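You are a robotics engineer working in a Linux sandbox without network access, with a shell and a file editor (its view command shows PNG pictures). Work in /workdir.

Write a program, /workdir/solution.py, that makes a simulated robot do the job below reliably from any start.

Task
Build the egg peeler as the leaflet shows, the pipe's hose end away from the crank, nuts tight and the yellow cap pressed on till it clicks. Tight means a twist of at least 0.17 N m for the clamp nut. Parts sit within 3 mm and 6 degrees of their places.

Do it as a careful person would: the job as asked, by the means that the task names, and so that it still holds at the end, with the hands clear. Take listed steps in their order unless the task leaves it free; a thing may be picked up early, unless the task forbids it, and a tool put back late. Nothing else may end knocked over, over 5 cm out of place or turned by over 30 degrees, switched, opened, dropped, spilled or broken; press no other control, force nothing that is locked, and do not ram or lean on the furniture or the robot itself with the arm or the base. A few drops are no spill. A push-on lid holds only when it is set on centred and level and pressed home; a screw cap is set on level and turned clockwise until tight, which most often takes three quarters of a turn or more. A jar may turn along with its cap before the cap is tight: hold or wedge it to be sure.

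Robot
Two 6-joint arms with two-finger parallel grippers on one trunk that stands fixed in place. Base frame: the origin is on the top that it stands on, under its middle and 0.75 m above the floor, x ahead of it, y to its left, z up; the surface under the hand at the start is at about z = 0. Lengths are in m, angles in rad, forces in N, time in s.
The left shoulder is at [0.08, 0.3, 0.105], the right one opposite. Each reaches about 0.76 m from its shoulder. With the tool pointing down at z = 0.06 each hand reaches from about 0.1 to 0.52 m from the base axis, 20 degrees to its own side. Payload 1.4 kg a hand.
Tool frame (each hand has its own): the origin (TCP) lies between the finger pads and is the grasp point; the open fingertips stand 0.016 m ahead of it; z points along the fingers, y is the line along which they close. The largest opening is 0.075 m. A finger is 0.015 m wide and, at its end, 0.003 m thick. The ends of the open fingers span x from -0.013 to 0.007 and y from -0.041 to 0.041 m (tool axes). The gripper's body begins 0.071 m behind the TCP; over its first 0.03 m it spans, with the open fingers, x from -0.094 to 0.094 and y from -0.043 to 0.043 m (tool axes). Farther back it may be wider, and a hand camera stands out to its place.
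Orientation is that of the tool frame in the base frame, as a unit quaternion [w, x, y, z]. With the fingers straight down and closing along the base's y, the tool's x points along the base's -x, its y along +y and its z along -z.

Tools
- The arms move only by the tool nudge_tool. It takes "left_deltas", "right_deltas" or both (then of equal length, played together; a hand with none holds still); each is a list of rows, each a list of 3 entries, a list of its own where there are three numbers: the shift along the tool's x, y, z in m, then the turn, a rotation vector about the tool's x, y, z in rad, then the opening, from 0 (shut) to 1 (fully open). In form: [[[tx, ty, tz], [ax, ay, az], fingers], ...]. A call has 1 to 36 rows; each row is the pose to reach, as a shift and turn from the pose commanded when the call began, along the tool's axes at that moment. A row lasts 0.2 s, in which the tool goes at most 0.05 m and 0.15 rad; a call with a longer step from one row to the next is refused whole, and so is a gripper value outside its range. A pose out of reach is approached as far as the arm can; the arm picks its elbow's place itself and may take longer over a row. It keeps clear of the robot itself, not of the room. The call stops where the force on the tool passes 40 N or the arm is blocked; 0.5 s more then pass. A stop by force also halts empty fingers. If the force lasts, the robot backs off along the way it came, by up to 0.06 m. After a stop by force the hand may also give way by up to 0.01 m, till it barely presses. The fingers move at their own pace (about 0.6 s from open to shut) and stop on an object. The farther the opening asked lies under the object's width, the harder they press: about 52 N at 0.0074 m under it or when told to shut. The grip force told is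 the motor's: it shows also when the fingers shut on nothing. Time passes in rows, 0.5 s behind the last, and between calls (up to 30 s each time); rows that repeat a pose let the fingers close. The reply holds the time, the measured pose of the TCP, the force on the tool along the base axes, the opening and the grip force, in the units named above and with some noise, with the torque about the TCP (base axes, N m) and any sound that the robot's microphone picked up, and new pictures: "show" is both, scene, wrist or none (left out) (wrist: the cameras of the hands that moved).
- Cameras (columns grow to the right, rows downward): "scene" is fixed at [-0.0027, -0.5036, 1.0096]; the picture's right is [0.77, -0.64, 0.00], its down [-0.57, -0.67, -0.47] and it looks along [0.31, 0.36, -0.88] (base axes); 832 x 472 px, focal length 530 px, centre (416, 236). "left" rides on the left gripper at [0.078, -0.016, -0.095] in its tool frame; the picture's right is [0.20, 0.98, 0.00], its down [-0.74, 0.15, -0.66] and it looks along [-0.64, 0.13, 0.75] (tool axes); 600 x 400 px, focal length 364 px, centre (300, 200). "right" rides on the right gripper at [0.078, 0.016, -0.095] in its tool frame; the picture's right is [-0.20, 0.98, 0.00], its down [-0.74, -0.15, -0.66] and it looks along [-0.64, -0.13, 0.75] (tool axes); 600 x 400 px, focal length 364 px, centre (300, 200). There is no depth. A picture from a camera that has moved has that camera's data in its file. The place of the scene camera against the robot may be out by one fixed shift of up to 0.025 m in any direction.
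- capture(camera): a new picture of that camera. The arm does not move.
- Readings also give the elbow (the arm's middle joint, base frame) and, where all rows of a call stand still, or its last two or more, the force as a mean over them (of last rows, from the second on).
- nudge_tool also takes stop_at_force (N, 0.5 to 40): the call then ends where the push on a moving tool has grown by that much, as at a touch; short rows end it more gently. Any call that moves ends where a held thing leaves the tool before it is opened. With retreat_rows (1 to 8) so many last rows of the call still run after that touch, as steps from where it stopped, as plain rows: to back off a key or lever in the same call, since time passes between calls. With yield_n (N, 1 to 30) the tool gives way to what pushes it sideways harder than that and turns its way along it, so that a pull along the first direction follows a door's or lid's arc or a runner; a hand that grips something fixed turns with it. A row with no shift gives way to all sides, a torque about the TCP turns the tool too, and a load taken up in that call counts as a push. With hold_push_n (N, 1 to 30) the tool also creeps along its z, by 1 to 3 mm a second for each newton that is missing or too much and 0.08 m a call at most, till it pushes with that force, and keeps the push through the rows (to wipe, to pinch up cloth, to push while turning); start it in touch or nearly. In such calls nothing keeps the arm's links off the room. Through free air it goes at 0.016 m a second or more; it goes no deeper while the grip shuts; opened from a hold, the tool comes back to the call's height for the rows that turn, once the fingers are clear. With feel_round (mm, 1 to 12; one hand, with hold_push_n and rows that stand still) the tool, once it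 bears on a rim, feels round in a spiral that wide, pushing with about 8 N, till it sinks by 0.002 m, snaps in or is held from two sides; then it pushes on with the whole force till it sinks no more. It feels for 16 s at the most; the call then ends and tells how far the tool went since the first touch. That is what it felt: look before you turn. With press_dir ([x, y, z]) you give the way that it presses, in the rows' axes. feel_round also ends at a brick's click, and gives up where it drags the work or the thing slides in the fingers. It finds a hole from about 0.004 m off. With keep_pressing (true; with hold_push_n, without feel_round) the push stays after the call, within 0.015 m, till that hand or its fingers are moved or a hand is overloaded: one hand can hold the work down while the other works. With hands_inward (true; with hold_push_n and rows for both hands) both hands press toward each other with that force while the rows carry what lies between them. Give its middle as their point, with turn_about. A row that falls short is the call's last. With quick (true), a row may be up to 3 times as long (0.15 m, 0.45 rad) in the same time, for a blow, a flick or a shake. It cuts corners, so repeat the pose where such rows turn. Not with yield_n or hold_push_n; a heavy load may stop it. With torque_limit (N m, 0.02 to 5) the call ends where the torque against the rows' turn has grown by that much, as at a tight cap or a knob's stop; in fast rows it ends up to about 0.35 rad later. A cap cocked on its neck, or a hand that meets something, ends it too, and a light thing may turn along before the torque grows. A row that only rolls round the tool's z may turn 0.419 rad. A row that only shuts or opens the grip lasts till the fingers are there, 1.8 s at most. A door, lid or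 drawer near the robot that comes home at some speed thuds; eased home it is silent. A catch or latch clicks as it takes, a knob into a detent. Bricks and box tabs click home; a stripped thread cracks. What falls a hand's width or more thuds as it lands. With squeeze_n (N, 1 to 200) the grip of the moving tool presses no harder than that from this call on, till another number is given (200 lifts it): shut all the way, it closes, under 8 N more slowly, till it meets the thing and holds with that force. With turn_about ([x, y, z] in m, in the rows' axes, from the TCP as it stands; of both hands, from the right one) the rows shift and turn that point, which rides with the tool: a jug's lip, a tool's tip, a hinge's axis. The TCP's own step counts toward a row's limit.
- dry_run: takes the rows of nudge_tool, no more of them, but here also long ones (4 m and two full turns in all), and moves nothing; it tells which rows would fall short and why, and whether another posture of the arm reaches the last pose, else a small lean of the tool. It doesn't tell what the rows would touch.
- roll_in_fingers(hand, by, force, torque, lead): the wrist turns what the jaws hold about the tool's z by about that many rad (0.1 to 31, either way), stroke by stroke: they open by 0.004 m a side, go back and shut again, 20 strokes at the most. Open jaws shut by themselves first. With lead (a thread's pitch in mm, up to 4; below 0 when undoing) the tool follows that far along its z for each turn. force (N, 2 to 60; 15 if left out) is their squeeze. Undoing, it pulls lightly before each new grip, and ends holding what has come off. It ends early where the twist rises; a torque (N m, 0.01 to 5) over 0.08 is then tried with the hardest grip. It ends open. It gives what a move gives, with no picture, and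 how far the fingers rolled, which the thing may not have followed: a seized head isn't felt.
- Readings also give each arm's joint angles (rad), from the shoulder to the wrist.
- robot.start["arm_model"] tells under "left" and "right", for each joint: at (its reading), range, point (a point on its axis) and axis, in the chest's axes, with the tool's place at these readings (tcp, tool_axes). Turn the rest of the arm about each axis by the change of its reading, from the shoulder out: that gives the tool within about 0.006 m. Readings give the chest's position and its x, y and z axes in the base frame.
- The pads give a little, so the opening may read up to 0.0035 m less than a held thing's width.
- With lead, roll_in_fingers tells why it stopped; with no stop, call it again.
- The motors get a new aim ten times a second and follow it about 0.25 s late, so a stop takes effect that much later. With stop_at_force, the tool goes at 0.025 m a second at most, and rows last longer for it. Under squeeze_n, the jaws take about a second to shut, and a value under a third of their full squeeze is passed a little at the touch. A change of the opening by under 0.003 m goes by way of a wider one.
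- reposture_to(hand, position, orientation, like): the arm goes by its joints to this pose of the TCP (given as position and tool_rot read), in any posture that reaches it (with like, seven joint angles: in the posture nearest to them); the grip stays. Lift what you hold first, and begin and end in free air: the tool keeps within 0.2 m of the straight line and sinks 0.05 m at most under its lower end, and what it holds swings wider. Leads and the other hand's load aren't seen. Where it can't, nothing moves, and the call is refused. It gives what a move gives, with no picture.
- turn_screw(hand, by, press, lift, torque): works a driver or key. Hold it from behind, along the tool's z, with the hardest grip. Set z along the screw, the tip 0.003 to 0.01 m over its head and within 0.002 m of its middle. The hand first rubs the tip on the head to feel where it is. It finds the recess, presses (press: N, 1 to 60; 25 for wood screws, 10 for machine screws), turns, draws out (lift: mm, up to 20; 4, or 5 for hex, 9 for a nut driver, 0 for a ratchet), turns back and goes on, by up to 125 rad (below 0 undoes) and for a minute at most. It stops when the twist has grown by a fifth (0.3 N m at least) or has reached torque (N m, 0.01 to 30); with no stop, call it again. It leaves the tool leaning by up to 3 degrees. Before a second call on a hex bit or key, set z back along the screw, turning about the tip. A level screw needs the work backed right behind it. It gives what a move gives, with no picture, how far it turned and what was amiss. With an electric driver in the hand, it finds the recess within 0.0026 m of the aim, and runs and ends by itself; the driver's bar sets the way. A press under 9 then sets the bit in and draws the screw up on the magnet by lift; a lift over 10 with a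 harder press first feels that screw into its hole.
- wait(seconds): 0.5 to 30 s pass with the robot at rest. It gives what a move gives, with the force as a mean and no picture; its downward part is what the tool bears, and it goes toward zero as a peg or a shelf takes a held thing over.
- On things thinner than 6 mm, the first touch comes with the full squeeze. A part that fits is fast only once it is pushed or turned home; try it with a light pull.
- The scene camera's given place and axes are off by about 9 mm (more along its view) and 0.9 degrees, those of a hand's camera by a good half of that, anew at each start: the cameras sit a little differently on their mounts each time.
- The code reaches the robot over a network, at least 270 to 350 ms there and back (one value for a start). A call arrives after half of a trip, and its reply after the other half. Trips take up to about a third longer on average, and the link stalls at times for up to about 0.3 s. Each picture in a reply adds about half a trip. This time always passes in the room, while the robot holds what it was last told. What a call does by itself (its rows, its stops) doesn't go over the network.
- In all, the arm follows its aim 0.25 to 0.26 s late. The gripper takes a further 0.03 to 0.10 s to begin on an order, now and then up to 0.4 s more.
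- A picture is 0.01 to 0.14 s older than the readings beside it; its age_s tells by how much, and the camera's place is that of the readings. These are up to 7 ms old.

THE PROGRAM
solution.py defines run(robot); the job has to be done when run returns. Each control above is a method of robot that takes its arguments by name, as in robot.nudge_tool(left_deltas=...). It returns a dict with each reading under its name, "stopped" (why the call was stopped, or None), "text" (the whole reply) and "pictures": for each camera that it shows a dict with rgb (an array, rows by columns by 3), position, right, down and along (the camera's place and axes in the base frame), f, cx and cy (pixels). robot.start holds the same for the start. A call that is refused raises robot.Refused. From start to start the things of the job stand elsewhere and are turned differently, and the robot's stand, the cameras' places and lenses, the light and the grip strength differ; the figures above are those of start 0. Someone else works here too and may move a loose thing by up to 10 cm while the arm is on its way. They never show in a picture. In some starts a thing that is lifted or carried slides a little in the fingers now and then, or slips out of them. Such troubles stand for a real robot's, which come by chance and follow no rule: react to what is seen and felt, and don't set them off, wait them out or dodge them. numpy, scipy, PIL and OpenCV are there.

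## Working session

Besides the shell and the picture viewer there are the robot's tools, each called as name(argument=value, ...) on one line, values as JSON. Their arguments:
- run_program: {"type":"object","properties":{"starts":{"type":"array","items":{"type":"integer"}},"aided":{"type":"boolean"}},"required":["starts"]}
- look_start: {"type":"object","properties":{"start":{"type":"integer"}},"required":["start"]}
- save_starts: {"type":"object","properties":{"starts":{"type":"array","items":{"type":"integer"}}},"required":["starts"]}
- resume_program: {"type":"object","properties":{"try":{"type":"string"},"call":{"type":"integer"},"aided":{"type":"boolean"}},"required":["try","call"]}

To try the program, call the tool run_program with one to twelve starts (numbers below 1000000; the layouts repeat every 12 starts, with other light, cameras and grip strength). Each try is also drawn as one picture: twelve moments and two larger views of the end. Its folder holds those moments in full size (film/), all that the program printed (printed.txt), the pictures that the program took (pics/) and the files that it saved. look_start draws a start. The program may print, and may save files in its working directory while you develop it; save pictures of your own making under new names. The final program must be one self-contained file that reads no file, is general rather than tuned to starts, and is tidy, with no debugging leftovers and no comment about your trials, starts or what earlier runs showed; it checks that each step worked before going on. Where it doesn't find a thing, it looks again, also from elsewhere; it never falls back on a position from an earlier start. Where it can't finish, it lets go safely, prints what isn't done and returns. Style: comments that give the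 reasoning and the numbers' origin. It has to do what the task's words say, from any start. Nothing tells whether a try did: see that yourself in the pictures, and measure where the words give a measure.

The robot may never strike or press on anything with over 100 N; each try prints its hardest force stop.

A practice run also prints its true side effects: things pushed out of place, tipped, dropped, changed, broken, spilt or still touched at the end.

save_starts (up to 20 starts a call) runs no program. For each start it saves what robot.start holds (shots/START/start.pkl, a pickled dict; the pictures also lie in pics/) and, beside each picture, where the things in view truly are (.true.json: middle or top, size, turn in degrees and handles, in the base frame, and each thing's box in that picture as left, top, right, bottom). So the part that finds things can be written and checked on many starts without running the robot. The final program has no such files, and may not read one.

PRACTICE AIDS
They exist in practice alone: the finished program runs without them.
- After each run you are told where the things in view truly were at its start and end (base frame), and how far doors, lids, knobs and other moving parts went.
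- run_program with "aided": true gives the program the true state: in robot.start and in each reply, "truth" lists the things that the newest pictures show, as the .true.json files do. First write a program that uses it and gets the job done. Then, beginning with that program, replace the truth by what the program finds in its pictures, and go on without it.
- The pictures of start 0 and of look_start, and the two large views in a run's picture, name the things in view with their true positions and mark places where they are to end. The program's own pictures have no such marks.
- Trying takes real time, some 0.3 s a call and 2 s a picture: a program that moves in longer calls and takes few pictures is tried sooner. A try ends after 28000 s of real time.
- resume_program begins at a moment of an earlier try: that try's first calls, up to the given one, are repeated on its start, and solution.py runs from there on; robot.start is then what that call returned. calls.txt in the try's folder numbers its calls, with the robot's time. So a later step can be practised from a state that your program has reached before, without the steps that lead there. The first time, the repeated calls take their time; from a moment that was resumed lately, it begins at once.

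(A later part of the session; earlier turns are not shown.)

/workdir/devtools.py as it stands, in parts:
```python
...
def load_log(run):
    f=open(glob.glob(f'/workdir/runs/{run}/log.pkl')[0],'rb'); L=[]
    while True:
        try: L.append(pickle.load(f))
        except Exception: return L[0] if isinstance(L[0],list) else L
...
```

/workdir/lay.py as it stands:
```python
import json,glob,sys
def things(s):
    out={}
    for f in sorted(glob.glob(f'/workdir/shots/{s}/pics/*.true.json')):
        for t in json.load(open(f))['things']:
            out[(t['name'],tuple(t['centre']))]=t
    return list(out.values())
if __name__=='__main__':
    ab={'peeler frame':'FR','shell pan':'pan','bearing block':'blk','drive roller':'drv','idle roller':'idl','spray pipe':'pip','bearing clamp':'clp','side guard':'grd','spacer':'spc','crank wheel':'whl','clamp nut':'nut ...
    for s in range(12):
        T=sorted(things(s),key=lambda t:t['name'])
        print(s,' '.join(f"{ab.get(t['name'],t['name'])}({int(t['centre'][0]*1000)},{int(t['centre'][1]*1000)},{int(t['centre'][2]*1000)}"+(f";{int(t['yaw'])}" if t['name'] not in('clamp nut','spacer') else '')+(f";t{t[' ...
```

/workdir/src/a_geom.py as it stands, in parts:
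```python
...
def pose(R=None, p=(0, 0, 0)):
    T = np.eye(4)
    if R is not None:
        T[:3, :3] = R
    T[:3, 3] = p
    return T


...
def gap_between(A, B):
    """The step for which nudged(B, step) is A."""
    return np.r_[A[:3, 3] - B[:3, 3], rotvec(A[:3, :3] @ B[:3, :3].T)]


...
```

```bash
cd /workdir; cat src/b_models.py; cat mock.py
```

```text
# ---------------------------------------------------------------- the kit
# Sizes are in mm, measured on the parts. The frame's origin is on the table under the middle
# of its plate, with x toward the crank; most other origins are at the part's middle.

PIERS, STUD_Y, ROLLER_Y, GUARD_Y, SPINDLE_XY = (-125, 45), 47, 13, 35, (113, -13)
PLATE_TOP, PIER_TOP, STUD_TOP, SLOT_FLOOR, BOSS_TOP, SPINDLE_TOP = 16, 49.6, 99.6, 60.5, 48, 105.4
BOTH = (-1, 1)


def frame_shape():
    solids = [box((-149.5, 149.5), (-64.5, 64.5), (4, PLATE_TOP)),
              post(*SPINDLE_XY, 10.75, (PLATE_TOP, BOSS_TOP)),
              post(*SPINDLE_XY, 4.9, (BOSS_TOP, SPINDLE_TOP), False)]
    for x, inward in zip(PIERS, (1, -1)):
        solids.append(box((x - 10.5, x + 10.5), (-58.5, 58.5), (PLATE_TOP, PIER_TOP)))
        back, wall, mouth = x + inward * np.array([13.2, 15.45, 27.3])
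        for side in BOTH:
            y = side * GUARD_Y
            solids += [post(x, side * STUD_Y, 2.7, (PIER_TOP, STUD_TOP), False),
                       box((back, mouth), (y - 6.6, y + 6.6), (PLATE_TOP, SLOT_FLOOR)),
                       box((back, wall), (y - 6.6, y + 6.6), (SLOT_FLOOR, 82))]
            solids += [box((wall, mouth), (y + 2.8 * s, y + 6.6 * s), (SLOT_FLOOR, 82)) for s in BOTH]
    return Shape(solids)


def pan_shape():
    def wall(xs, ys):
        return hull([(x - lean * np.sign(x), y - lean * np.sign(y), z)
                     for x in xs for y in ys for z, lean in ((-11, 0.5), (13.6, 0))])
    return Shape([box((-72, 72), (-26.6, 26.6), (-14, -11))]
                 + [wall((-72.5, 72.5), (24.7 * s, 27.1 * s)) for s in BOTH]
                 + [wall((70.1 * s, 72.5 * s), (-27.1, 27.1)) for s in BOTH])


def block_shape():
    bar = (-8.95, 8.95)
    middle = [(-8.3, -4.5), (8.3, -4.5), (8.3, 9.2), (5.7, 13), (-5.7, 13), (-8.3, 9.2)]
    outer = [(47, -4.5), (47, 13), (20.3, 13), (17.7, 9.2), (17.7, -4.5)]
    return Shape([box(bar, (-47, 47), (-13, -4.5)), slab(bar, middle)]
                 + [post(0, STUD_Y * s, 11, (-13, 13)) for s in BOTH]
                 + [slab(bar, [(y * s, z) for y, z in outer]) for s in BOTH],
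                 [bore(0, STUD_Y * s, z, 3.5) for s in BOTH for z in (-13, 13)])


def clamp_shape():
    """Its origin is 20 mm over its underside."""
    prong = [(11.3, 30), (11.3, 44), (8.5, 44), (6.7, 41), (6.7, 30)]
    return Shape([box((-8.9, 8.9), (-47, 47), (-20, -11.7)),
                  box((-3.85, 3.85), (-11.3, 11.3), (-11.7, 30))]
                 + [post(0, STUD_Y * s, 11, (-20, -11.7)) for s in BOTH]
                 + [slab((-3.85, 3.85), [(y * s, z) for y, z in prong]) for s in BOTH],
                 [bore(0, STUD_Y * s, z, 3.35) for s in BOTH for z in (-20, -11.7)])


def shaft(radius, span, painted=True):
    return rod(EX, (0, 0, 0), radius, span, painted)


def roller_shape(driven):
    """Its origin is in the middle of the rubber; the gears are toward +x."""
    solids = [shaft(12, (-73, 73)), shaft(13, (98.2, 106), False),
              shaft(4, (-99.5, 117.6 if driven else 98.2), False)]
    return Shape(solids + [shaft(8.5, (117.6, 127.5), False)] * driven)


def pipe_shape():
    """Its origin is midway between the collars; the hose end is toward -x."""
    return Shape([shaft(6, (-112.1, 93.6)), shaft(6.65, (-123.7, -112.1), False)]
                 + [shaft(9.2, (78 * s - 1.2, 78 * s + 1.2)) for s in BOTH])


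def ring_shape(radius, height, hole):
    return Shape([post(0, 0, radius, (-height / 2, height / 2))],
                 [bore(0, 0, s * height / 2, hole) for s in BOTH])


def wheel_shape():
    """Its origin is on its axis, 10 mm over its underside; the handle is toward +x."""
    return Shape([post(0, 0, 40, (-10, -2)), post(0, 0, 11.9, (-2, 12)),
                  post(31, 0, 6.75, (-2, 30), False)], [bore(0, 0, z, 5.15) for z in (-10, 12)])


def cap_shape():
    return Shape([post(0, 0, 9.9, (-8, 5))])


TRAY_RIM = Shape([box((152, 160), (-125, 125), (8, 29))])


def tray_shape(fittings):
    return Shape([box((-160, 160), (-125, 125), (0, 8)), *TRAY_RIM.solids, *fittings])


def cradles():
    places = [(x, y, 11) for x in (-11, 44) for y in (-73, 97)] + [(101, y, 13) for y in (-73, 50)]
    return [box((x - w, x + w), (y - 4, y + 4), (8, 30), False) for x, y, w in places]


def pegs():
    return ([post(-133, y, 2.5, (8, 17), False) for y in (-90, -30, 30, 90)]
            + [post(-12, 80, 4, (8, 19), False), post(69, -74, 4, (8, 19), False)]
            + [box((x - 8.5, x + 8.5), (y - 4.5, y + 4.5), (8, 20), False) for x in (55, 110) for y in (4, 96)])


def leaflet_shape():
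    """An A3 sheet on a stand, leaning back by 29 degrees; the origin is under its lower edge."""
    return Shape([hull([(x + back, y, z) for x, z in ((0, 2), (147, 267)) for back in (0, 2) for y in (-210, 210)])])


class Kind:
    """A kind of thing. `ups` are the directions of its own that can point up when it lies loose;
    `spin` is the axis about which it is round, `flips` those of half turns that leave it alike.
    `facing` marks furnishings, which are set up with their front toward the robot."""

    def __init__(self, name, shape, colour, count=1, ups=(EZ,), spin=None, flips=(), facing=False):
        self.name, self.shape, self.colour, self.count = name, shape, colour, count
        self.spin, self.facing = spin, facing
        self.twins = [np.eye(4)] + [turn(axis, np.pi) for axis in flips]
        self.radius = np.linalg.norm(shape.corners, axis=1).max()
        self.rests = [pose(swing(up, EZ), (0, 0, -(shape.corners @ unit(up)).min())) for up in ups]

    def nearest(self, T, other):
        """Of the poses that look just like T, the one that is turned least against `other`."""
        options = [T @ twin for twin in self.twins]
        if self.spin is not None:
            options = [pose(swing(other[:3, :3] @ self.spin, A[:3, :3] @ self.spin) @ other[:3, :3], A[:3, 3])
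                       for A in options]
        return max(options, key=lambda A: np.trace(A[:3, :3].T @ other[:3, :3]))

    def rest_like(self, T):
        """The way of lying that T comes nearest to."""
        return min(self.rests, key=lambda rest: min(self.apart(turn(EZ, angle) @ pose(rest[:3, :3]), pose(T[:3, :3]))
                                                    for angle in np.arange(0, 360, 30) * DEG))

    def apart(self, T, other):
        """About how far the points of this kind of thing lie apart in two poses."""
        step = gap_between(self.nearest(T, other), other)
        return np.linalg.norm(step[:3]) + self.radius * np.linalg.norm(step[3:])


FRAME = Kind("frame", frame_shape(), "green")
PAN = Kind("shell pan", pan_shape(), "yellow", 1, (EZ, -EZ, EY), flips=[EZ])
BLOCK = Kind("bearing block", block_shape(), "pale", 2, (EZ, -EZ, EX), flips=[EZ])
DRIVE = Kind("drive roller", roller_shape(True), "orange", spin=EX)
IDLER = Kind("idle roller", roller_shape(False), "blue", spin=EX)
CLAMP = Kind("bearing clamp", clamp_shape(), "pale", 2, (EZ, EX - 0.13 * EZ), flips=[EZ])
NUT = Kind("clamp nut", ring_shape(11.4, 14, 3.1), "dark", 4, (EZ, EX), EZ, [EX])
GUARD = Kind("side guard", Shape([box((-68.6, 68.6), (-1.9, 1.9), (-20.8, 20.8))]), "red", 2,
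             (EZ, EY), flips=[EX, EY, EZ])
SPACER = Kind("spacer", ring_shape(11, 26, 5.4), "pale", 1, (EZ, EX), EZ, [EX])
WHEEL = Kind("crank wheel", wheel_shape(), "teal", 1, (EZ, -EZ - 0.41 * EX))
CAP = Kind("spindle cap", cap_shape(), "yellow", 1, (EZ, EX), EZ)
PIPE = Kind("spray pipe", pipe_shape(), "copper", spin=EX)
PARTS = (PAN, BLOCK, DRIVE, IDLER, CLAMP, NUT, GUARD, SPACER, WHEEL, CAP, PIPE)
TRAY = Kind("tray", tray_shape([]), "wood", 2, facing=True)
FITTED_TRAYS = {"left": tray_shape(cradles()), "right": tray_shape(pegs())}
LEAFLET = Kind("leaflet", leaflet_shape(), "pale", facing=True)
WALL = Shape([box((188, 230), (-700, 700), (0, 500))])  # behind the leaflet, in its axes

# Where the long parts lie on the trays while they are in their cradles and holders (mm).
CRADLED = {DRIVE: [(-11, 12, 26)], IDLER: [(44, 12.5, 26)], PIPE: [(101, -12.7, 28)],
           GUARD: [(55, 50, 31), (110, 50, 31)]}
from devtools import *
import lay
class Mock:
    class Refused(Exception): pass
    def __init__(s,n):
        s.start=pickle.load(open(f'/workdir/shots/{n}/start.pkl','rb')); s.cmd={}; s.gap={}; s.t=0; s.n=0; s.strokes=0; s.presses=0; s.fail=set()
        for h in HANDS: s.cmd[h]=Arm(h,s.start).reading; s.gap[h]=0.075
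    def dry_run(s,**k): return {'text':'ok'}
    def nudge_tool(s,show='none',**k):
        r={'stopped':None,'pictures':{}}; s.n+=1; s.t+=0.85
        for h in HANDS:
            rows=k.get(h+'_deltas')
            if rows:
                assert len(rows)<=36; s.t+=0.2*len(rows)
                P=np.array([np.eye(4)]+[pose(rot(a),p) for p,a,o in rows]); m=3 if k.get('quick') else 1
                if (strides(P)*0.94).max()>m: raise s.Refused(f'step {strides(P).max():.2f} row {strides(P).argmax()} of {len(rows)}')
                s.cmd[h]=s.cmd[h]@P[-1]; o=rows[-1][2]*0.075
                if o>0: s.gap[h]=o; s.__dict__['o'+h]=o
                else:
                    f=sys._getframe(4); s.gap[h]=f.f_locals['carry'].width-0.001 if f.f_code.co_name=='pick' else s.gap[h] if s.gap[h]<s.__dict__.get('o'+h,0) else max(s.__dict__.get('o'+h,0)-0.0095,0)
                if 'torque_limit' in k:
                    s.strokes+=1
                    if s.strokes>=3: r['stopped']='torque'; s.cmd[h]=s.cmd[h]@inv(P[-1])
                    if s.strokes==4: s.strokes=0
                if sys._getframe(4).f_code.co_name=='press_home': r['heard']='snap'
                if show!='none': r['pictures'][h]={'rgb':np.full((400,600,3),128,np.uint8),'f':364,'cx':300,'cy':200}; C=s.cmd[h]@camera_mount(h); r['pictures'][h].update(right=C[:3,0],down=C[:3,1],along=C[:3,2])
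            x,y,z,w=Rotation.from_matrix(s.cmd[h][:3,:3]).as_quat()
            r.update({h+'_tool_rot':[w,x,y,z],h+'_position':s.cmd[h][:3,3].copy(),h+'_finger_gap':s.gap[h],h+'_contact_force':[0,0,0],h+'_wrist_torque':[0,0,0]})
        return r
def fakefit(view,shape,T,prior,blurs=0,hiders=(),expected=None): return Match(T,0.7,view.edges_of(shape,T,hiders,300)[1],np.eye(6)*1e6)
def scene_of(J,s):
    f=f'/workdir/runs/009_start{s}/things.pkl'; sc=J.scene
    TR=truths(pickle.load(open(f'/workdir/runs/009_start{s}/log.pkl','rb')))+lay.things(s); TR=list({(t['name'],*np.round(t['centre'],2)):t for t in TR}.values())
    get=lambda n:[t for t in TR if t['name']==n]
    fr=get('peeler frame')[0]; sc.things.append(Thing(FRAME,shift(*fr['centre'][:2])@turn(EZ,fr['yaw']*DEG)))
    g=min(get('side guard'),key=lambda t:t['centre'][0])['centre']; sc.things.append(Thing(LEAFLET,shift(g[0]+0.12,g[1]+0.27))); d=get('drive roller')[0]
    t=Thing(TRAY,shift(g[0]-0.055,g[1]-0.05)); t.shape=FITTED_TRAYS['right']; sc.things.append(t)
    Td=shift(*d['centre'])@turn(EZ,d['yaw']*DEG)@shift(x=-0.014); t=Thing(TRAY,laid_flat(Td@turn(EZ,np.pi/2)@shift(0.011,-0.012))); t.shape=FITTED_TRAYS['left']; sc.things.append(t)
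    for k in PARTS:
        for t in get(k.name):
            c={'bearing clamp':(0,0,12),'crank wheel':(0,0,10)}.get(k.name,(OFF.get(k.name,0),0,0))
            R=turn(EZ,t['yaw']*DEG)@turn(EY,np.pi/2*(t['tilt']>70 and k in (NUT,SPACER,CAP)))
            th=Thing(k,shift(*t['centre'])@R@shift(*-np.array(c)*MM),1)
            if sc.missing([k]) and not any(th.overlaps(o) for o in sc.of(k)): sc.things.append(th)
    lack=[k.name for k in sc.missing(PARTS)]
    for k in sc.missing(PARTS):
        while sc.missing([k]): sc.things.append(Thing(k,J.stops(k,J.relief(),k.rests[0])[2],1))
    return lack
if __name__=='__main__':
  lib.fit=fakefit; lib.slid=lambda v,s,T,*a:T; lib.rate=lambda v,k,T,h,b,p:fakefit(v,k.shape,T,p,b,h); lib.Lookout.seek=lambda s,k,p:None
  for s in map(int,sys.argv[2:]):
    R=Mock(s); J=Job(R); t0=time.time(); print('==',s,'lack',scene_of(J,s)); out=[]
    def nt(*a):
        if sys.argv[1]=='v' and not a[0].startswith(' ') or sys.argv[1]=='vv': note(*a)
        if a[0]=='PICK': out.append(f"{a[1].split()[-1][:3]}{a[2][0].upper()}{a[3]:.0f}"+('>' if a[-1] is not False else ''))
        if a[0]=='TURN': out.append(f"t{a[1][0]}{a[2]}")
        if a[0]=='TROUBLE':
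            out.append(f"!{a[1]}"[:60])
            if sys.argv[1]!='q': short_trace(a[1]); globals()['TB']=a[1].__traceback__; raise KeyboardInterrupt
    lib.note=nt
    for steps in STAGES:
        try: J.build(steps)
        except Trouble as e: out.append('FAIL')
        except KeyboardInterrupt:
            while TB.tb_next: TB=TB.tb_next
            v=TB.tb_frame.f_locals
            if 'near' in v: k=(v['near']-v['allowed']).min(1).argmax(); note(v['arm'].hand,v['start'],v['goal'],v['near'][k]/MM,len(v['near']),v['tools'][k,[0,-1],:3,3]/MM)
            break
    J.stand_clear() if sys.argv[1]=='q' else 0; print(' '.join(k for k,_ in itertools.groupby(out)),'| t',int(R.t),'calls',R.n,'cpu',int(time.time()-t0),flush=True)
```

```bash
cd /workdir; grep -v '^.* .*  frame' runs/025_start1/notes.txt | tail -22 | cut -c1-330; cat > t38.py <<'E'
from devtools import *
for run in ('025_start1','025_start2'):
    L=load_log(run)
    def rd(r,h='left'):
        w,x,y,z=r[h+'_tool_rot']; return pose(Rotation.from_quat([x,y,z,w]).as_matrix(),r[h+'_position'])
    k=[i for i,r in enumerate(L) if 'call' in r and 'stop_at_force' in r['call'][2]][0]
    print(run, L[k]['text'][:900] if run.endswith('1') else '')
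    for i in range(k-3,min(k+30,len(L)-1)):
        r=L[i]
        if 'aims' not in r or r['call'][1]=='dry_run': continue
        nxt=L[i+1]['aims']['left']
        print(r['call'][0],r['call'][1][:6],r['call'][2].get('stop_at_force',''),len(r['rows'].get('left_deltas',[])),'pos',np.array(r['left_position'])*1000,'aim-read',(gap_between(nxt,rd(r))*U).round(1),'F',r['left_contact_force'],(r.get('stopped') or '')[:20])
E
python t38.py | cut -c1-220
```

```text
142 321    !  stopped in row 7 (left hand): the force on the tool changed by as much as was asked; the commanded pose now lies on the row's line, as far along as th
144 324 SHAKE
147 329 REPOSTURED 1.20 t angles: [-0.998, -0.298, 0.0, 1.599, 1.299, 1.574, 0.002]
right_elbow: [0.0279, -0.2515, 0.3571]
chest position: [0.0, 0.0001, 0.1049]
chest axes: [[1.0, 0.0, 0.0], [0.0, 1.0, 0.0], [0.0, 0.0, 1.0]]
150 334 SHAKE
152 338 PRESS
153 340    !  stopped in row 7 (left hand): the force on the tool changed by as much as was asked; the commanded pose now lies on the row's line, as far along as th
155 343 SHAKE
158 348 REPOSTURED 1.20 t angles: [-0.998, -0.298, 0.0, 1.599, 1.299, 1.574, 0.002]
right_elbow: [0.0279, -0.2515, 0.3571]
chest position: [0.0, 0.0001, 0.1049]
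chest axes: [[1.0, 0.0, 0.0], [0.0, 1.0, 0.0], [0.0, 0.0, 1.0]]
164 357 SHAKE
166 361 PRESS
167 364    !  stopped in row 9 (left hand): the force on the tool changed by as much as was asked; the commanded pose now lies on the row's line, as far along as th
169 367 SHAKE
172 372 REPOSTURED 1.20 t angles: [-0.998, -0.298, 0.0, 1.599, 1.299, 1.574, 0.002]
right_elbow: [0.0279, -0.2515, 0.3571]
chest position: [0.0, 0.0001, 0.1049]
chest axes: [[1.0, 0.0, 0.0], [0.0, 1.0, 0.0], [0.0, 0.0, 1.0]]
025_start1 t: 321.1
left_position: [0.2171, 0.0914, 0.0191]
left_tool_rot: [0.021, 0.433, 0.901, 0.006]
left_contact_force: [-0.6, -0.8, -0.4]
left_wrist_torque: [0.01, -0.04, 0.02]
left_finger_gap: 0.0
left_gripper_force: 39.8
left_joint angles: [0.937, 0.18, 0.0, 2.056, 0.873, 1.602, 0.042]
left_elbow: [0.1001, 0.246, 0.3651]
right_position: [0.1944, -0.5096, 0.252]
right_tool_rot: [0.235, 0.461, 0.846, -0.13]
right_contact_force: [1.3, 0.9, 0.6]
right_wrist_torque: [0.03, -0.01, 0.03]
right_finger_gap: 0.0751
right_gripper_force: 0.1
right_joint angles: [-0.998, -0.298, 0.0, 1.599, 1.299, 1.574, 0.002]
right_elbow: [0.0279, -0.2515, 0.3571]
left joints allow a turn about the tool's z of: [2.094, -2.094]
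chest position: [0.0, 0.0001, 0.1049]
chest axes: [[1.0, 0.0, 0.0], [0.0, 1.0, 0.0], [0.0, 0.0, 1.0]]
stopped in row 7 (left hand): the force on the tool changed by as much as was asked; the comm
139 nudge_  3 pos [218.3  90.9  36.1] aim-read [-0.2 -0.6  0.5 -0.1  0.2 -0.1] F [0.2, 0.6, 0.6] 
140 nudge_  4 pos [217.4  91.   35.6] aim-read [ 0.7 -0.7  1.  -0.4 -0.3  0.1] F [0.5, 0.4, -0.5] 
141 nudge_  4 pos [217.8  89.4  38. ] aim-read [ 0.3  0.9 -1.4  0.2  0.3  0.1] F [-0.5, 0.2, 0.9] 
142 nudge_ 8 13 pos [217.1  91.4  19.1] aim-read [0. 0. 0. 0. 0. 0.] F [-0.6, -0.8, -0.4] stopped in row 7 (le
143 nudge_  1 pos [217.2  91.4  19.1] aim-read [-0.1  0.   0.   0.   0.   0. ] F [-0.8, 0.2, -0.5] 
144 nudge_  6 pos [218.   91.7  46. ] aim-read [-0.4 -0.   3.1 -0.1 -0.1  0. ] F [-1.3, 0.4, 0.4] 
145 nudge_  4 pos [219.   92.4  47.6] aim-read [-1.4 -0.7  1.5  0.2 -0.3 -0.1] F [-0.4, 0.6, 0.3] 
146 nudge_  4 pos [218.5  90.8  49.4] aim-read [-0.9  0.9 -0.3  0.6  0.  -0.1] F [-0.6, 0.7, 0.9] 
147 repost  0 pos [218.   90.3  49.5] aim-read [ 0.5  0.5 -0.1 -0.   0.1 -0. ] F [-0.2, 1.6, -0.4] 
148 nudge_  4 pos [217.5  92.   47.1] aim-read [ 1.  -1.2  2.3 -0.3 -0.7  0.1] F [0.3, 0.1, 0.1] 
149 nudge_  4 pos [218.2  89.7  50.6] aim-read [ 0.3  1.1 -1.2  0.1  0.1  0.1] F [-0.4, -0.9, -0.7] 
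150 nudge_  4 pos [218.7  91.8  37.4] aim-read [ 0.1  0.6 -1.7  0.3  0.  -0.2] F [-0.2, -0.4, -0.5] 
151 nudge_  4 pos [217.   94.   34.2] aim-read [ 1.8 -1.6  1.5 -0.6 -0.3  0. ] F [0.7, 0.6, -0.7] 
152 nudge_  4 pos [219.   90.7  37.4] aim-read [-0.2  1.7 -1.7  0.3  0.5  0. ] F [0.5, -0.6, 1.1] 
153 nudge_ 4 13 pos [217.7  92.1  18.5] aim-read [0. 0. 0. 0. 0. 0.] F [0.2, 0.6, 0.3] stopped in row 7 (le
154 nudge_  1 pos [218.1  92.3  18.5] aim-read [-0.4 -0.2  0.   0.1 -0.1 -0.2] F [-0.3, -0.5, 0.4] 
155 nudge_  6 pos [218.7  93.3  46. ] aim-read [-0.2 -0.7  2.5 -0.4 -0.3 -0.2] F [-0.2, -0.1, 0.6] 
156 nudge_  4 pos [218.4  95.1  46.3] aim-read [ 0.1 -2.5  2.2 -0.5 -0.8 -0.1] F [1.7, 0.5, -0.5] 
157 nudge_  4 pos [218.4  91.9  49.3] aim-read [ 0.1  0.7 -0.8  0.3  0.1 -0.2] F [-1.2, 1.0, 0.0] 
158 repost  0 pos [218.1  91.8  49.4] aim-read [ 0.3  0.1 -0.1  0.   0.1  0. ] F [1.2, -0.4, 0.4] 
159 nudge_  4 pos [216.9  93.6  47.9] aim-read [ 1.5 -1.7  1.4 -0.2 -0.3  0. ] F [-0.5, 0.5, -0.7] 
160 nudge_  4 pos [217.3  92.2  49.8] aim-read [ 1.1 -0.3 -0.5 -0.2 -0.1  0. ] F [-1.5, 0.6, 0.1] 
161 nudge_  4 pos [219.3  89.8  37.5] aim-read [ 0.3  1.1 -1.1  0.1  0.1  0.2] F [1.1, -1.4, 0.1] 
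162 nudge_  3 pos [217.8  92.2  35.7] aim-read [ 1.   0.1  0.1 -0.1 -0.1  0.1] F [-1.3, 0.5, -0.2] 
163 nudge_  3 pos [218.7  91.9  36.1] aim-read [ 0.8 -0.6  1.  -0.2 -0.2  0. ] F [-0.4, 0.4, 0.1] 
164 nudge_  3 pos [218.4  91.2  36.6] aim-read [ 0.9 -0.6  1.3 -0.2 -0.2  0.1] F [0.1, 0.3, 0.1] 
165 nudge_  4 pos [218.6  92.5  36.8] aim-read [ 0.7 -1.9  1.1 -0.3 -0.4  0.2] F [-0.7, 0.0, -0.1] 
166 nudge_  4 pos [219.1  89.1  39.4] aim-read [ 0.2  1.5 -1.5  0.3  0.2 -0. ] F [-0.3, 0.0, -0.6] 
167 nudge_ 12 13 pos [217.7  91.8  19.4] aim-read [0. 0. 0. 0. 0. 0.] F [-0.9, -0.5, 0.4] stopped in row 9 (le
168 nudge_  1 pos [217.6  91.9  18.3] aim-read [ 0.1 -0.1  1.1  0.   0.   0. ] F [1.2, 0.1, 0.9] 
169 nudge_  6 pos [218.4  91.8  43.7] aim-read [-0.4  0.4  4.6 -0.3 -0.1 -0. ] F [0.5, 0.1, -0.1] 
170 nudge_  4 pos [217.9  93.   44.8] aim-read [ 0.1 -0.8  3.5 -0.5 -0.6 -0. ] F [0.8, 0.0, -0.3] 
171 nudge_  4 pos [219.5  90.7  47.5] aim-read [-1.5  1.5  0.8  0.1  0.2 -0. ] F [0.1, 0.1, 0.5] 
025_start2 
151 nudge_  3 pos [143.4 558.8  40. ] aim-read [-0.9  0.   0.9  0.1  0.4 -0. ] F [-0.5, 1.5, 0.0] 
152 nudge_  4 pos [142.7 557.9  39.9] aim-read [-0.2  0.9  1.   0.4  0.1 -0. ] F [-0.2, -2.6, 0.3] 
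153 nudge_  4 pos [143.5 559.9  42.5] aim-read [-1.  -1.1 -1.6 -0.6  0.  -0.2] F [0.2, -0.2, 0.8] 
154 nudge_ 8 13 pos [141.1 557.   21.1] aim-read [0. 0. 0. 0. 0. 0.] F [0.1, 0.2, 0.1] stopped in row 8 (le
155 nudge_  1 pos [141.4 556.8  20.3] aim-read [-0.3  0.2  0.8  0.2 -0.1 -0. ] F [-0.5, -0.5, 0.4] 
156 nudge_  6 pos [142.8 557.2  46.2] aim-read [-1.  -0.7  4.1  0.2 -0.   0. ] F [-0.5, 0.0, -0.9] 
157 nudge_  4 pos [142.4 556.4  49.1] aim-read [-0.6  0.1  1.2  0.7  0.3 -0.1] F [0.1, 0.1, 0.4] 
158 nudge_  4 pos [143.6 559.   51.3] aim-read [-1.8 -2.5 -1.  -0.2  0.2  0. ] F [0.3, 0.6, 0.4] 
159 repost  0 pos [143.9 559.2  51.4] aim-read [-0.3 -0.2 -0.1 -0.1  0.   0.1] F [-0.9, -0.5, 0.3] 
160 nudge_  4 pos [143.3 556.6  50.2] aim-read [ 0.3  2.4  1.1  0.7 -0.  -0.1] F [-0.4, -0.1, -0.1] 
161 nudge_  4 pos [144.3 559.9  53.3] aim-read [-0.7 -0.9 -2.  -0.6 -0.  -0. ] F [-0.5, -0.6, -0.5] 
162 nudge_  4 pos [142.2 558.3  40. ] aim-read [ 0.6 -0.3 -1.8 -0.4  0.   0.1] F [0.0, 0.1, 0.8] 
163 nudge_  3 pos [142.4 557.7  38.5] aim-read [ 1.8  0.9 -0.2  0.1 -0.1  0.3] F [0.2, -0.7, 0.7] 
164 nudge_  3 pos [143.8 559.8  39.6] aim-read [ 1.6  0.1  0.4  0.3 -0.1  0.2] F [0.3, -0.2, -0.6] 
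165 nudge_  3 pos [143.9 559.5  39.7] aim-read [ 1.2 -0.4  0.9  0.4 -0.   0. ] F [-0.6, 0.0, -0.3] 
166 nudge_  4 pos [143.4 558.2  39.5] aim-read [1.7 0.9 1.1 0.5 0.3 0. ] F [0.3, 1.4, 0.8] 
167 nudge_  4 pos [144.5 559.6  44. ] aim-read [ 0.6 -0.5 -3.4 -0.2  0.1 -0.1] F [-1.1, -2.1, 0.1] 
168 nudge_ 4 14 pos [143.3 558.7  20.9] aim-read [0. 0. 0. 0. 0. 0.] F [0.9, -0.2, 0.5] stopped in row 8 (le
169 nudge_  1 pos [143.3 558.7  20.9] aim-read [0. 0. 0. 0. 0. 0.] F [0.6, -0.4, -1.0] 
170 nudge_  6 pos [143.8 557.8  47.2] aim-read [-0.1  0.6  3.7  0.3 -0.2  0.2] F [-0.6, -1.2, 0.1] 
171 nudge_  4 pos [143.5 557.2  47.3] aim-read [0.2 1.2 3.6 1.1 0.3 0.3] F [-0.7, -1.2, 0.2] 
172 nudge_  4 pos [144.8 558.6  50. ] aim-read [-1.1 -0.2  0.9  0.1  0.1  0.3] F [-1.1, -2.9, -1.3] 
173 repost  0 pos [144.6 558.9  50.1] aim-read [ 0.2 -0.3 -0.1 -0.1 -0.1 -0.1] F [0.2, -0.1, 0.3] 
174 nudge_  4 pos [144.4 556.1  47.9] aim-read [ 0.4  2.5  2.1  0.8  0.1 -0.3] F [0.2, 0.6, -1.1] 
175 nudge_  4 pos [145.8 557.8  50.7] aim-read [-1.   0.8 -0.7 -0.   0.   0.1] F [-0.8, -2.7, -0.9] 
176 nudge_  4 pos [142.7 560.9  42. ] aim-read [-0.2 -1.2 -2.5 -0.3  0.   0.2] F [0.3, 0.2, 1.6] 
177 nudge_  3 pos [143.4 558.8  39.2] aim-read [ 0.  -1.  -1.6 -0.2 -0.1  0. ] F [0.9, 0.7, -0.2] 
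178 nudge_  4 pos [143.7 556.4  36.4] aim-read [-0.3  1.4  1.2  0.6 -0.1 -0.1] F [0.7, 1.7, -0.8] 
179 nudge_  4 pos [145.5 558.   37.7] aim-read [-2.1 -0.2 -0.1 -0.3 -0.1  0.1] F [-0.1, 0.0, 0.7] 
180 nudge_ 12 12 pos [142.8 556.9  21.5] aim-read [0. 0. 0. 0. 0. 0.] F [0.1, 0.1, 0.3] stopped in row 8 (le
181 nudge_  1 pos [142.9 557.   20.4] aim-read [-0.1 -0.1  1.1  0.2 -0.  -0. ] F [-0.4, 0.2, 0.3] 
182 nudge_  6 pos [142.8 557.6  46.7] aim-read [ 0.5 -0.9  3.7  0.  -0.   0.1] F [0.1, -0.3, -1.1] 
183 nudge_  4 pos [141.1 555.9  47. ] aim-read [2.2 0.8 3.4 0.7 0.5 0.1] F [0.2, 0.0, -1.1] 
```

```bash
cd /workdir; ls runs | tail -8; grep -n 'STAGE' runs/024_start*/notes.txt | cut -c1-80; awk '/STAGE 4/{f=1} f' runs/024_start1/notes.txt | grep -v '  frame' | cut -c1-150 | head -120
```

```text
022_start1
023_start1
024_start1
024_start2
024_start6
024_start8
025_start1
025_start2
runs/024_start1/notes.txt:29:89 274 STAGE 0 done
runs/024_start1/notes.txt:76:181 461 STAGE 1 done
runs/024_start1/notes.txt:102:229 546 STAGE 2 done
runs/024_start1/notes.txt:130:284 639 STAGE 3 done
runs/024_start1/notes.txt:194:389 862 STAGE 4 done
runs/024_start2/notes.txt:63:    if stages is None or i in stages: J.build(steps
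runs/024_start6/notes.txt:22:113 424 STAGE 0 done
runs/024_start6/notes.txt:132:352 920 STAGE 1 done
runs/024_start6/notes.txt:152:391 992 STAGE 2 done
runs/024_start6/notes.txt:172:429 1073 STAGE 3 done
runs/024_start6/notes.txt:233:532 1281 STAGE 4 done
runs/024_start8/notes.txt:51:147 482 STAGE 0 done
runs/024_start8/notes.txt:95:235 673 STAGE 1 done
runs/024_start8/notes.txt:115:268 733 STAGE 2 done
runs/024_start8/notes.txt:129:294 783 STAGE 3 done
runs/024_start8/notes.txt:260:521 1220 STAGE 4 done
389 862 STAGE 4 done
393 884  see clamp nut left 0.86 1.00 [-0.5 1.5 0.2 -0.6 -0.0 0.0]
393 884 PICK clamp nut left 1.50 [211.4 8.3 7.5] [1.9 0.5 11.0] [0.1 -0.1 -10.0] False
395 890  see clamp nut left 0.80 1.00 [1.6 -2.2 -0.3 -0.0 1.1 0.1]
402 900  gap 21.40 22.80 off [-0.0 0.6 -0.2 -0.5 0.0 -0.3]
405 907   load 0.74 0.59 [0.5 -0.3 1.4 -0.2 -0.2 -0.0]
411 916   load 0.73 0.60 [-0.1 -0.0 0.2 -0.1 -0.2 -0.0]
411 916   off [0.1 0.5 -0.8 -0.1 0.1 0.0]
412 918  down [-1.2 -0.3 -1.6 -0.3 -0.0 0.0] [-0.5 -0.4 0.3] 
413 919   load 0.63 0.60 [0.1 -0.0 -0.1 -0.0 -0.4 -0.0]
417 925  seated clamp nut 0.81 1.00 [-0.6 0.3 -0.7 -0.3 0.3 0.0]
417 925 TURN left 135.00 [3.2 1.3 -9.4] [2.2 -5.2 12.2]
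422 943    stroke 134.18 [7.6 7.6 -0.3] 20.60 0.05 
424 952    stroke 135.53 [7.2 6.4 -0.1] 20.60 0.04 
428 965  see clamp nut left 0.84 1.00 [-0.3 1.5 0.6 -0.6 -0.8 -0.0]
428 965 PICK clamp nut left 2.15 [90.5 33.3 8.0] [3.8 0.0 10.5] [-4.9 -0.1 -8.7] False
430 972  see clamp nut left 0.77 1.00 [-0.3 -2.1 1.7 0.7 0.1 0.0]
434 978  gap 21.80 22.80 off [0.4 -1.3 0.1 0.3 -0.1 0.1]
437 987   load 0.52 0.68 [-2.6 -0.5 0.3 -0.3 -11.3 -0.3]
443 997   load 0.57 0.70 [-0.0 -0.3 0.2 -0.5 0.1 -0.5]
443 997   off [-0.1 0.2 -1.7 0.1 0.9 0.0]
448 1004   load 0.59 0.70 [-0.0 -0.1 -0.0 -0.3 0.1 -0.2]
448 1004   off [-0.4 0.1 0.7 -0.1 0.4 0.0]
449 1006  down [0.8 -1.2 7.3 -1.7 0.0 0.0] [0.8 1.1 4.3] 
450 1007   load 0.59 0.69 [-0.4 -0.1 0.5 -0.1 -0.2 -0.1]
452 1017  wriggled [1.0 -2.4 7.5 -1.0 -0.2 0.0] [0.2 0.1 1.2] 
453 1019  down [1.2 -2.7 6.6 -1.5 -0.3 0.0] [1.7 0.7 5.5] 
454 1020   load 0.58 0.69 [0.2 -0.0 -0.5 -0.0 -0.4 0.0]
458 1026   load 0.67 0.69 [0.1 0.0 0.0 -0.2 0.9 -0.2]
464 1034   load 0.55 0.69 [0.0 0.1 -0.0 0.0 -0.4 0.0]
464 1034   off [0.1 0.1 0.1 0.4 -0.0 0.0]
465 1037  down [0.8 -0.7 7.3 -1.0 -0.7 -0.0] [1.1 1.2 1.8] 
466 1038   load 0.59 0.69 [-0.2 -0.0 0.1 0.1 -0.8 0.1]
468 1047  wriggled [0.9 -2.8 7.6 -0.9 -0.1 -0.0] [0.0 0.4 2.2] 
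469 1049  down [0.9 -2.9 6.9 -1.5 -0.4 -0.0] [-0.1 1.9 5.2] 
470 1050   load 0.61 0.69 [0.1 -0.1 -0.2 -0.1 0.1 -0.1]
474 1056   load 0.64 0.69 [0.2 -0.0 -0.1 -0.2 1.4 -0.2]
477 1061   load 0.58 0.70 [0.0 0.0 0.1 -0.1 -0.4 -0.1]
477 1061   off [-0.5 0.1 -0.1 0.2 0.1 0.0]
478 1063  down [-0.9 -0.7 7.1 -1.0 0.2 -0.0] [1.4 4.7 6.4] 
479 1064   load 0.58 0.70 [-0.2 -0.0 0.0 -0.1 -0.4 -0.1]
481 1073  wriggled [0.0 -2.2 8.1 -0.7 -0.6 -0.0] [-0.4 -0.4 2.2] 
482 1075  down [0.2 -2.6 7.4 -1.5 -0.5 -0.0] [-0.4 1.5 5.4] 
483 1076   load 0.64 0.71 [0.1 -0.0 -0.1 -0.2 -0.2 -0.2]
487 1082   load 0.65 0.71 [0.1 -0.0 0.0 -0.2 0.5 -0.2]
488 1084 TROUBLE the clamp nut does not go onto its seat
491 1088   load 0.57 0.71 [-0.3 0.0 0.5 -0.1 0.5 -0.1]
493 1097   load 0.71 0.73 [0.8 -0.1 -1.1 -0.2 -0.7 -0.2]
495 1100   load 0.66 0.80 [0.4 -0.1 -0.6 -0.2 0.1 -0.2]
499 1106 TROUBLE the hand does not get where it should
500 1108   load 0.71 0.76 [0.1 0.0 -0.3 -0.1 0.2 -0.1]
502 1114   load 0.76 0.82 [0.2 -0.1 0.2 -0.2 -0.3 -0.2]
504 1117   load 0.68 0.78 [0.1 -0.0 -0.2 -0.0 -0.0 -0.0]
507 1121    !  stopped in row 4 (left hand): the force on the tool changed by as much as was asked; the commanded pose now lies on the row's line, as 
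507 1121 SET clamp nut [90.2 31.2 9.8] [-0.2 0.2 4.1 0.0 0.3 0.1] stopped in row 4 (left hand): the force on the tool changed 
513 1140  see clamp nut right 0.82 1.00 [-1.0 0.9 0.9 -2.9 0.8 -0.1]
513 1140 PICK clamp nut right 1.50 [441.8 -81.7 7.9] [0.5 -1.9 11.0] [0.0 -0.2 -10.0] False
516 1152  see clamp nut right 0.84 1.00 [-0.1 -0.4 -1.3 1.8 0.4 -0.1]
522 1162  gap 21.70 22.80 off [-0.7 -0.5 -0.8 0.0 0.1 0.3]
525 1169   load 0.82 0.58 [1.0 0.4 0.3 0.3 0.3 0.0]
531 1178   load 0.82 0.57 [0.0 0.1 0.0 -0.2 0.0 0.0]
531 1178   off [-0.6 -0.8 -1.0 -0.2 0.5 -0.0]
534 1182   load 0.83 0.57 [0.1 0.1 -0.1 -0.1 0.0 0.0]
534 1182   off [0.4 -0.4 -0.2 -0.2 0.2 -0.0]
539 1189   load 0.86 0.57 [-0.0 0.0 0.0 -0.2 -0.0 0.0]
539 1189   off [-1.3 0.1 0.2 0.1 0.2 -0.0]
544 1196   load 0.86 0.57 [-0.0 -0.0 0.0 -0.1 -0.2 0.0]
544 1196   off [0.4 -0.1 -0.3 -0.1 0.2 -0.0]
545 1198  down [-0.4 0.6 -1.2 0.2 0.2 -0.0] [0.8 0.4 1.7] 
546 1200   load 0.85 0.57 [0.1 -0.0 -0.1 0.2 0.0 -0.0]
550 1206  seated clamp nut 0.83 1.00 [-0.2 -0.3 -0.4 0.8 -0.1 -0.0]
550 1206 TURN right 135.00 [-0.9 3.3 -9.4] [5.4 1.5 12.2]
556 1225    stroke 134.90 [-6.5 8.3 -0.3] 20.50 0.04 
558 1233    stroke 134.65 [-6.8 8.6 -0.1] 20.40 0.00 
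562 1244  see clamp nut right 0.79 1.00 [-2.9 -2.7 1.0 0.8 -0.3 -0.0]
562 1244 PICK clamp nut right 2.17 [87.3 28.6 8.0] [3.6 -1.0 10.5] [-4.8 -1.2 -8.7] False
564 1250  see clamp nut right 0.71 1.00 [-1.1 0.4 0.5 0.1 0.6 0.0]
567 1255  gap 20.90 22.80 off [-0.3 0.0 0.4 0.1 0.3 -0.1]
570 1265   load 0.72 0.62 [0.3 0.2 -0.6 0.5 -0.1 0.3]
576 1274   load 0.73 0.63 [0.0 0.1 -0.3 0.0 -0.7 0.0]
576 1274   off [-0.1 -0.7 -1.0 -0.7 -0.0 0.0]
581 1281   load 0.77 0.64 [0.2 0.0 -0.2 0.1 -0.0 0.1]
581 1281   off [0.4 -0.1 -0.2 0.1 0.1 -0.0]
582 1283  down [-0.1 0.1 1.5 0.3 0.2 -0.0] [1.6 0.3 2.2] 
583 1284   load 0.72 0.64 [0.3 -0.0 -0.2 0.0 0.3 0.0]
587 1290  seated clamp nut 0.70 0.77 [0.0 0.4 1.3 -0.2 -0.2 -0.0]
587 1290 TURN right 90.00 [0.6 0.6 -10.0] [2.1 -2.1 13.3]
594 1309    stroke 90.11 [0.7 2.6 -0.1] 21.00 0.00 
597 1317    stroke 89.25 [-0.0 3.0 0.4] 21.40 0.05 
602 1337  see clamp nut left 0.81 1.00 [0.9 -0.3 0.7 -0.5 -0.3 -0.0]
602 1337 PICK clamp nut left 2.67 [150.4 -232.2 8.4] [4.8 2.8 9.7] [-5.6 -3.0 -7.7] False
604 1340  see clamp nut left 0.82 1.00 [2.0 0.1 0.5 0.4 -0.8 -0.1]
608 1346 TROUBLE the hand does not get where it should
613 1365  see clamp nut right 0.66 1.00 [-3.8 -1.8 0.6 -0.5 1.2 0.1]
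613 1365 PICK clamp nut right 3.81 [148.6 -233.9 9.5] [3.9 3.9 9.7] [-4.7 -4.4 -7.7] False
615 1368  see clamp nut right 0.78 1.00 [0.4 0.5 0.8 -0.6 0.6 0.1]
622 1379    !  stopped in row 3 (right hand): the arm was blocked (forearm on something outside); the commanded pose is now the measured one
622 1379 TROUBLE the hand does not get where it should
627 1398  see clamp nut left 0.90 0.35 [0.5 2.9 -3.9 0.1 -0.3 -0.0]
630 1412  see clamp nut right 0.73 1.00 [-1.7 -1.2 1.3 -0.6 -0.6 0.1]
633 1426  see clamp nut left 0.83 1.00 [3.7 -0.4 1.0 0.4 -0.6 -0.0]
636 1440  see clamp nut right 0.77 1.00 [-3.8 0.8 0.4 -0.4 -0.2 -0.0]
639 1453 TROUBLE a move was cut short: out of reach
641 1460  see clamp nut left 0.82 1.00 [3.7 -0.7 0.5 0.4 -0.8 0.0]
641 1460 PICK clamp nut left 4.59 [151.4 -232.0 9.7] [3.3 1.9 10.5] [-4.2 -2.4 -8.8] False
643 1464  see clamp nut left 0.75 1.00 [0.0 -0.6 0.0 0.9 -0.1 0.1]
650 1474  gap 20.70 22.80 off [0.6 -1.1 2.2 0.0 0.0 0.0]
653 1484   load 0.59 0.64 [-2.7 -0.6 0.6 -0.7 -11.0 -0.4]
659 1493   load 0.57 0.64 [-0.2 -0.1 0.2 -0.2 -0.6 -0.1]
659 1493   off [1.1 1.0 -0.6 0.4 -0.1 -0.0]
664 1500   load 0.59 0.65 [-0.1 -0.1 0.1 -0.1 -0.5 -0.1]
664 1500   off [0.8 0.8 -1.1 0.5 -0.0 -0.0]
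669 1507   load 0.51 0.66 [0.3 -0.0 -0.7 -0.4 -0.7 -0.3]
669 1507   off [0.4 -0.1 1.0 0.6 0.2 -0.0]
674 1515   load 0.56 0.66 [0.0 -0.0 0.4 -0.0 1.3 -0.1]
674 1515   off [0.0 -1.1 0.8 -1.4 0.3 0.0]
```

```bash
cd /workdir; ls runs/024_start1/ runs/024_start1/pics | head -20; ls runs/024_start1/pics | wc -l; ls runs/024_start1/pics | tail -5; cat mont.py; sed -n '430,452p' runs/024_start1/calls.txt | cut -c1-120
```

```text
runs/024_start1/:
notes.txt
pics
printed.txt
solution.py

runs/024_start1/pics:
000_left.json
000_left.png
000_right.json
000_right.png
000_scene.json
000_scene.png
002_left.json
002_left.png
002_right.json
002_right.png
005_left.json
005_left.png
005_right.json
346
734_left.png
739_left.json
739_left.png
744_left.json
744_left.png
import sys,cv2,numpy as np
def mont(files,out,cols=2,scale=1.0,flip=False):
    ims=[]
    for f in files:
        im=cv2.imread(f) if isinstance(f,str) else f
        if flip: im=im[::-1,::-1].copy()
        if scale!=1: im=cv2.resize(im,None,fx=scale,fy=scale,interpolation=cv2.INTER_CUBIC if scale>1 else cv2.INTER_AREA)
        if isinstance(f,str): cv2.putText(im,f.split('/')[-1],(3,12),0,0.45,(0,255,255),1)
        ims.append(im)
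    h=max(i.shape[0] for i in ims); w=max(i.shape[1] for i in ims)
    rows=(len(ims)+cols-1)//cols
    M=np.zeros((rows*h,cols*w,3),np.uint8)
    for k,im in enumerate(ims): M[k//cols*h:k//cols*h+im.shape[0],k%cols*w:k%cols*w+im.shape[1]]=im
    cv2.imwrite(out,M)
if __name__=='__main__':
    mont(sys.argv[5:],sys.argv[1],int(sys.argv[2]),float(sys.argv[3]),int(sys.argv[4]))sed: can't read runs/024_start1/calls.txt: No such file or directory
```

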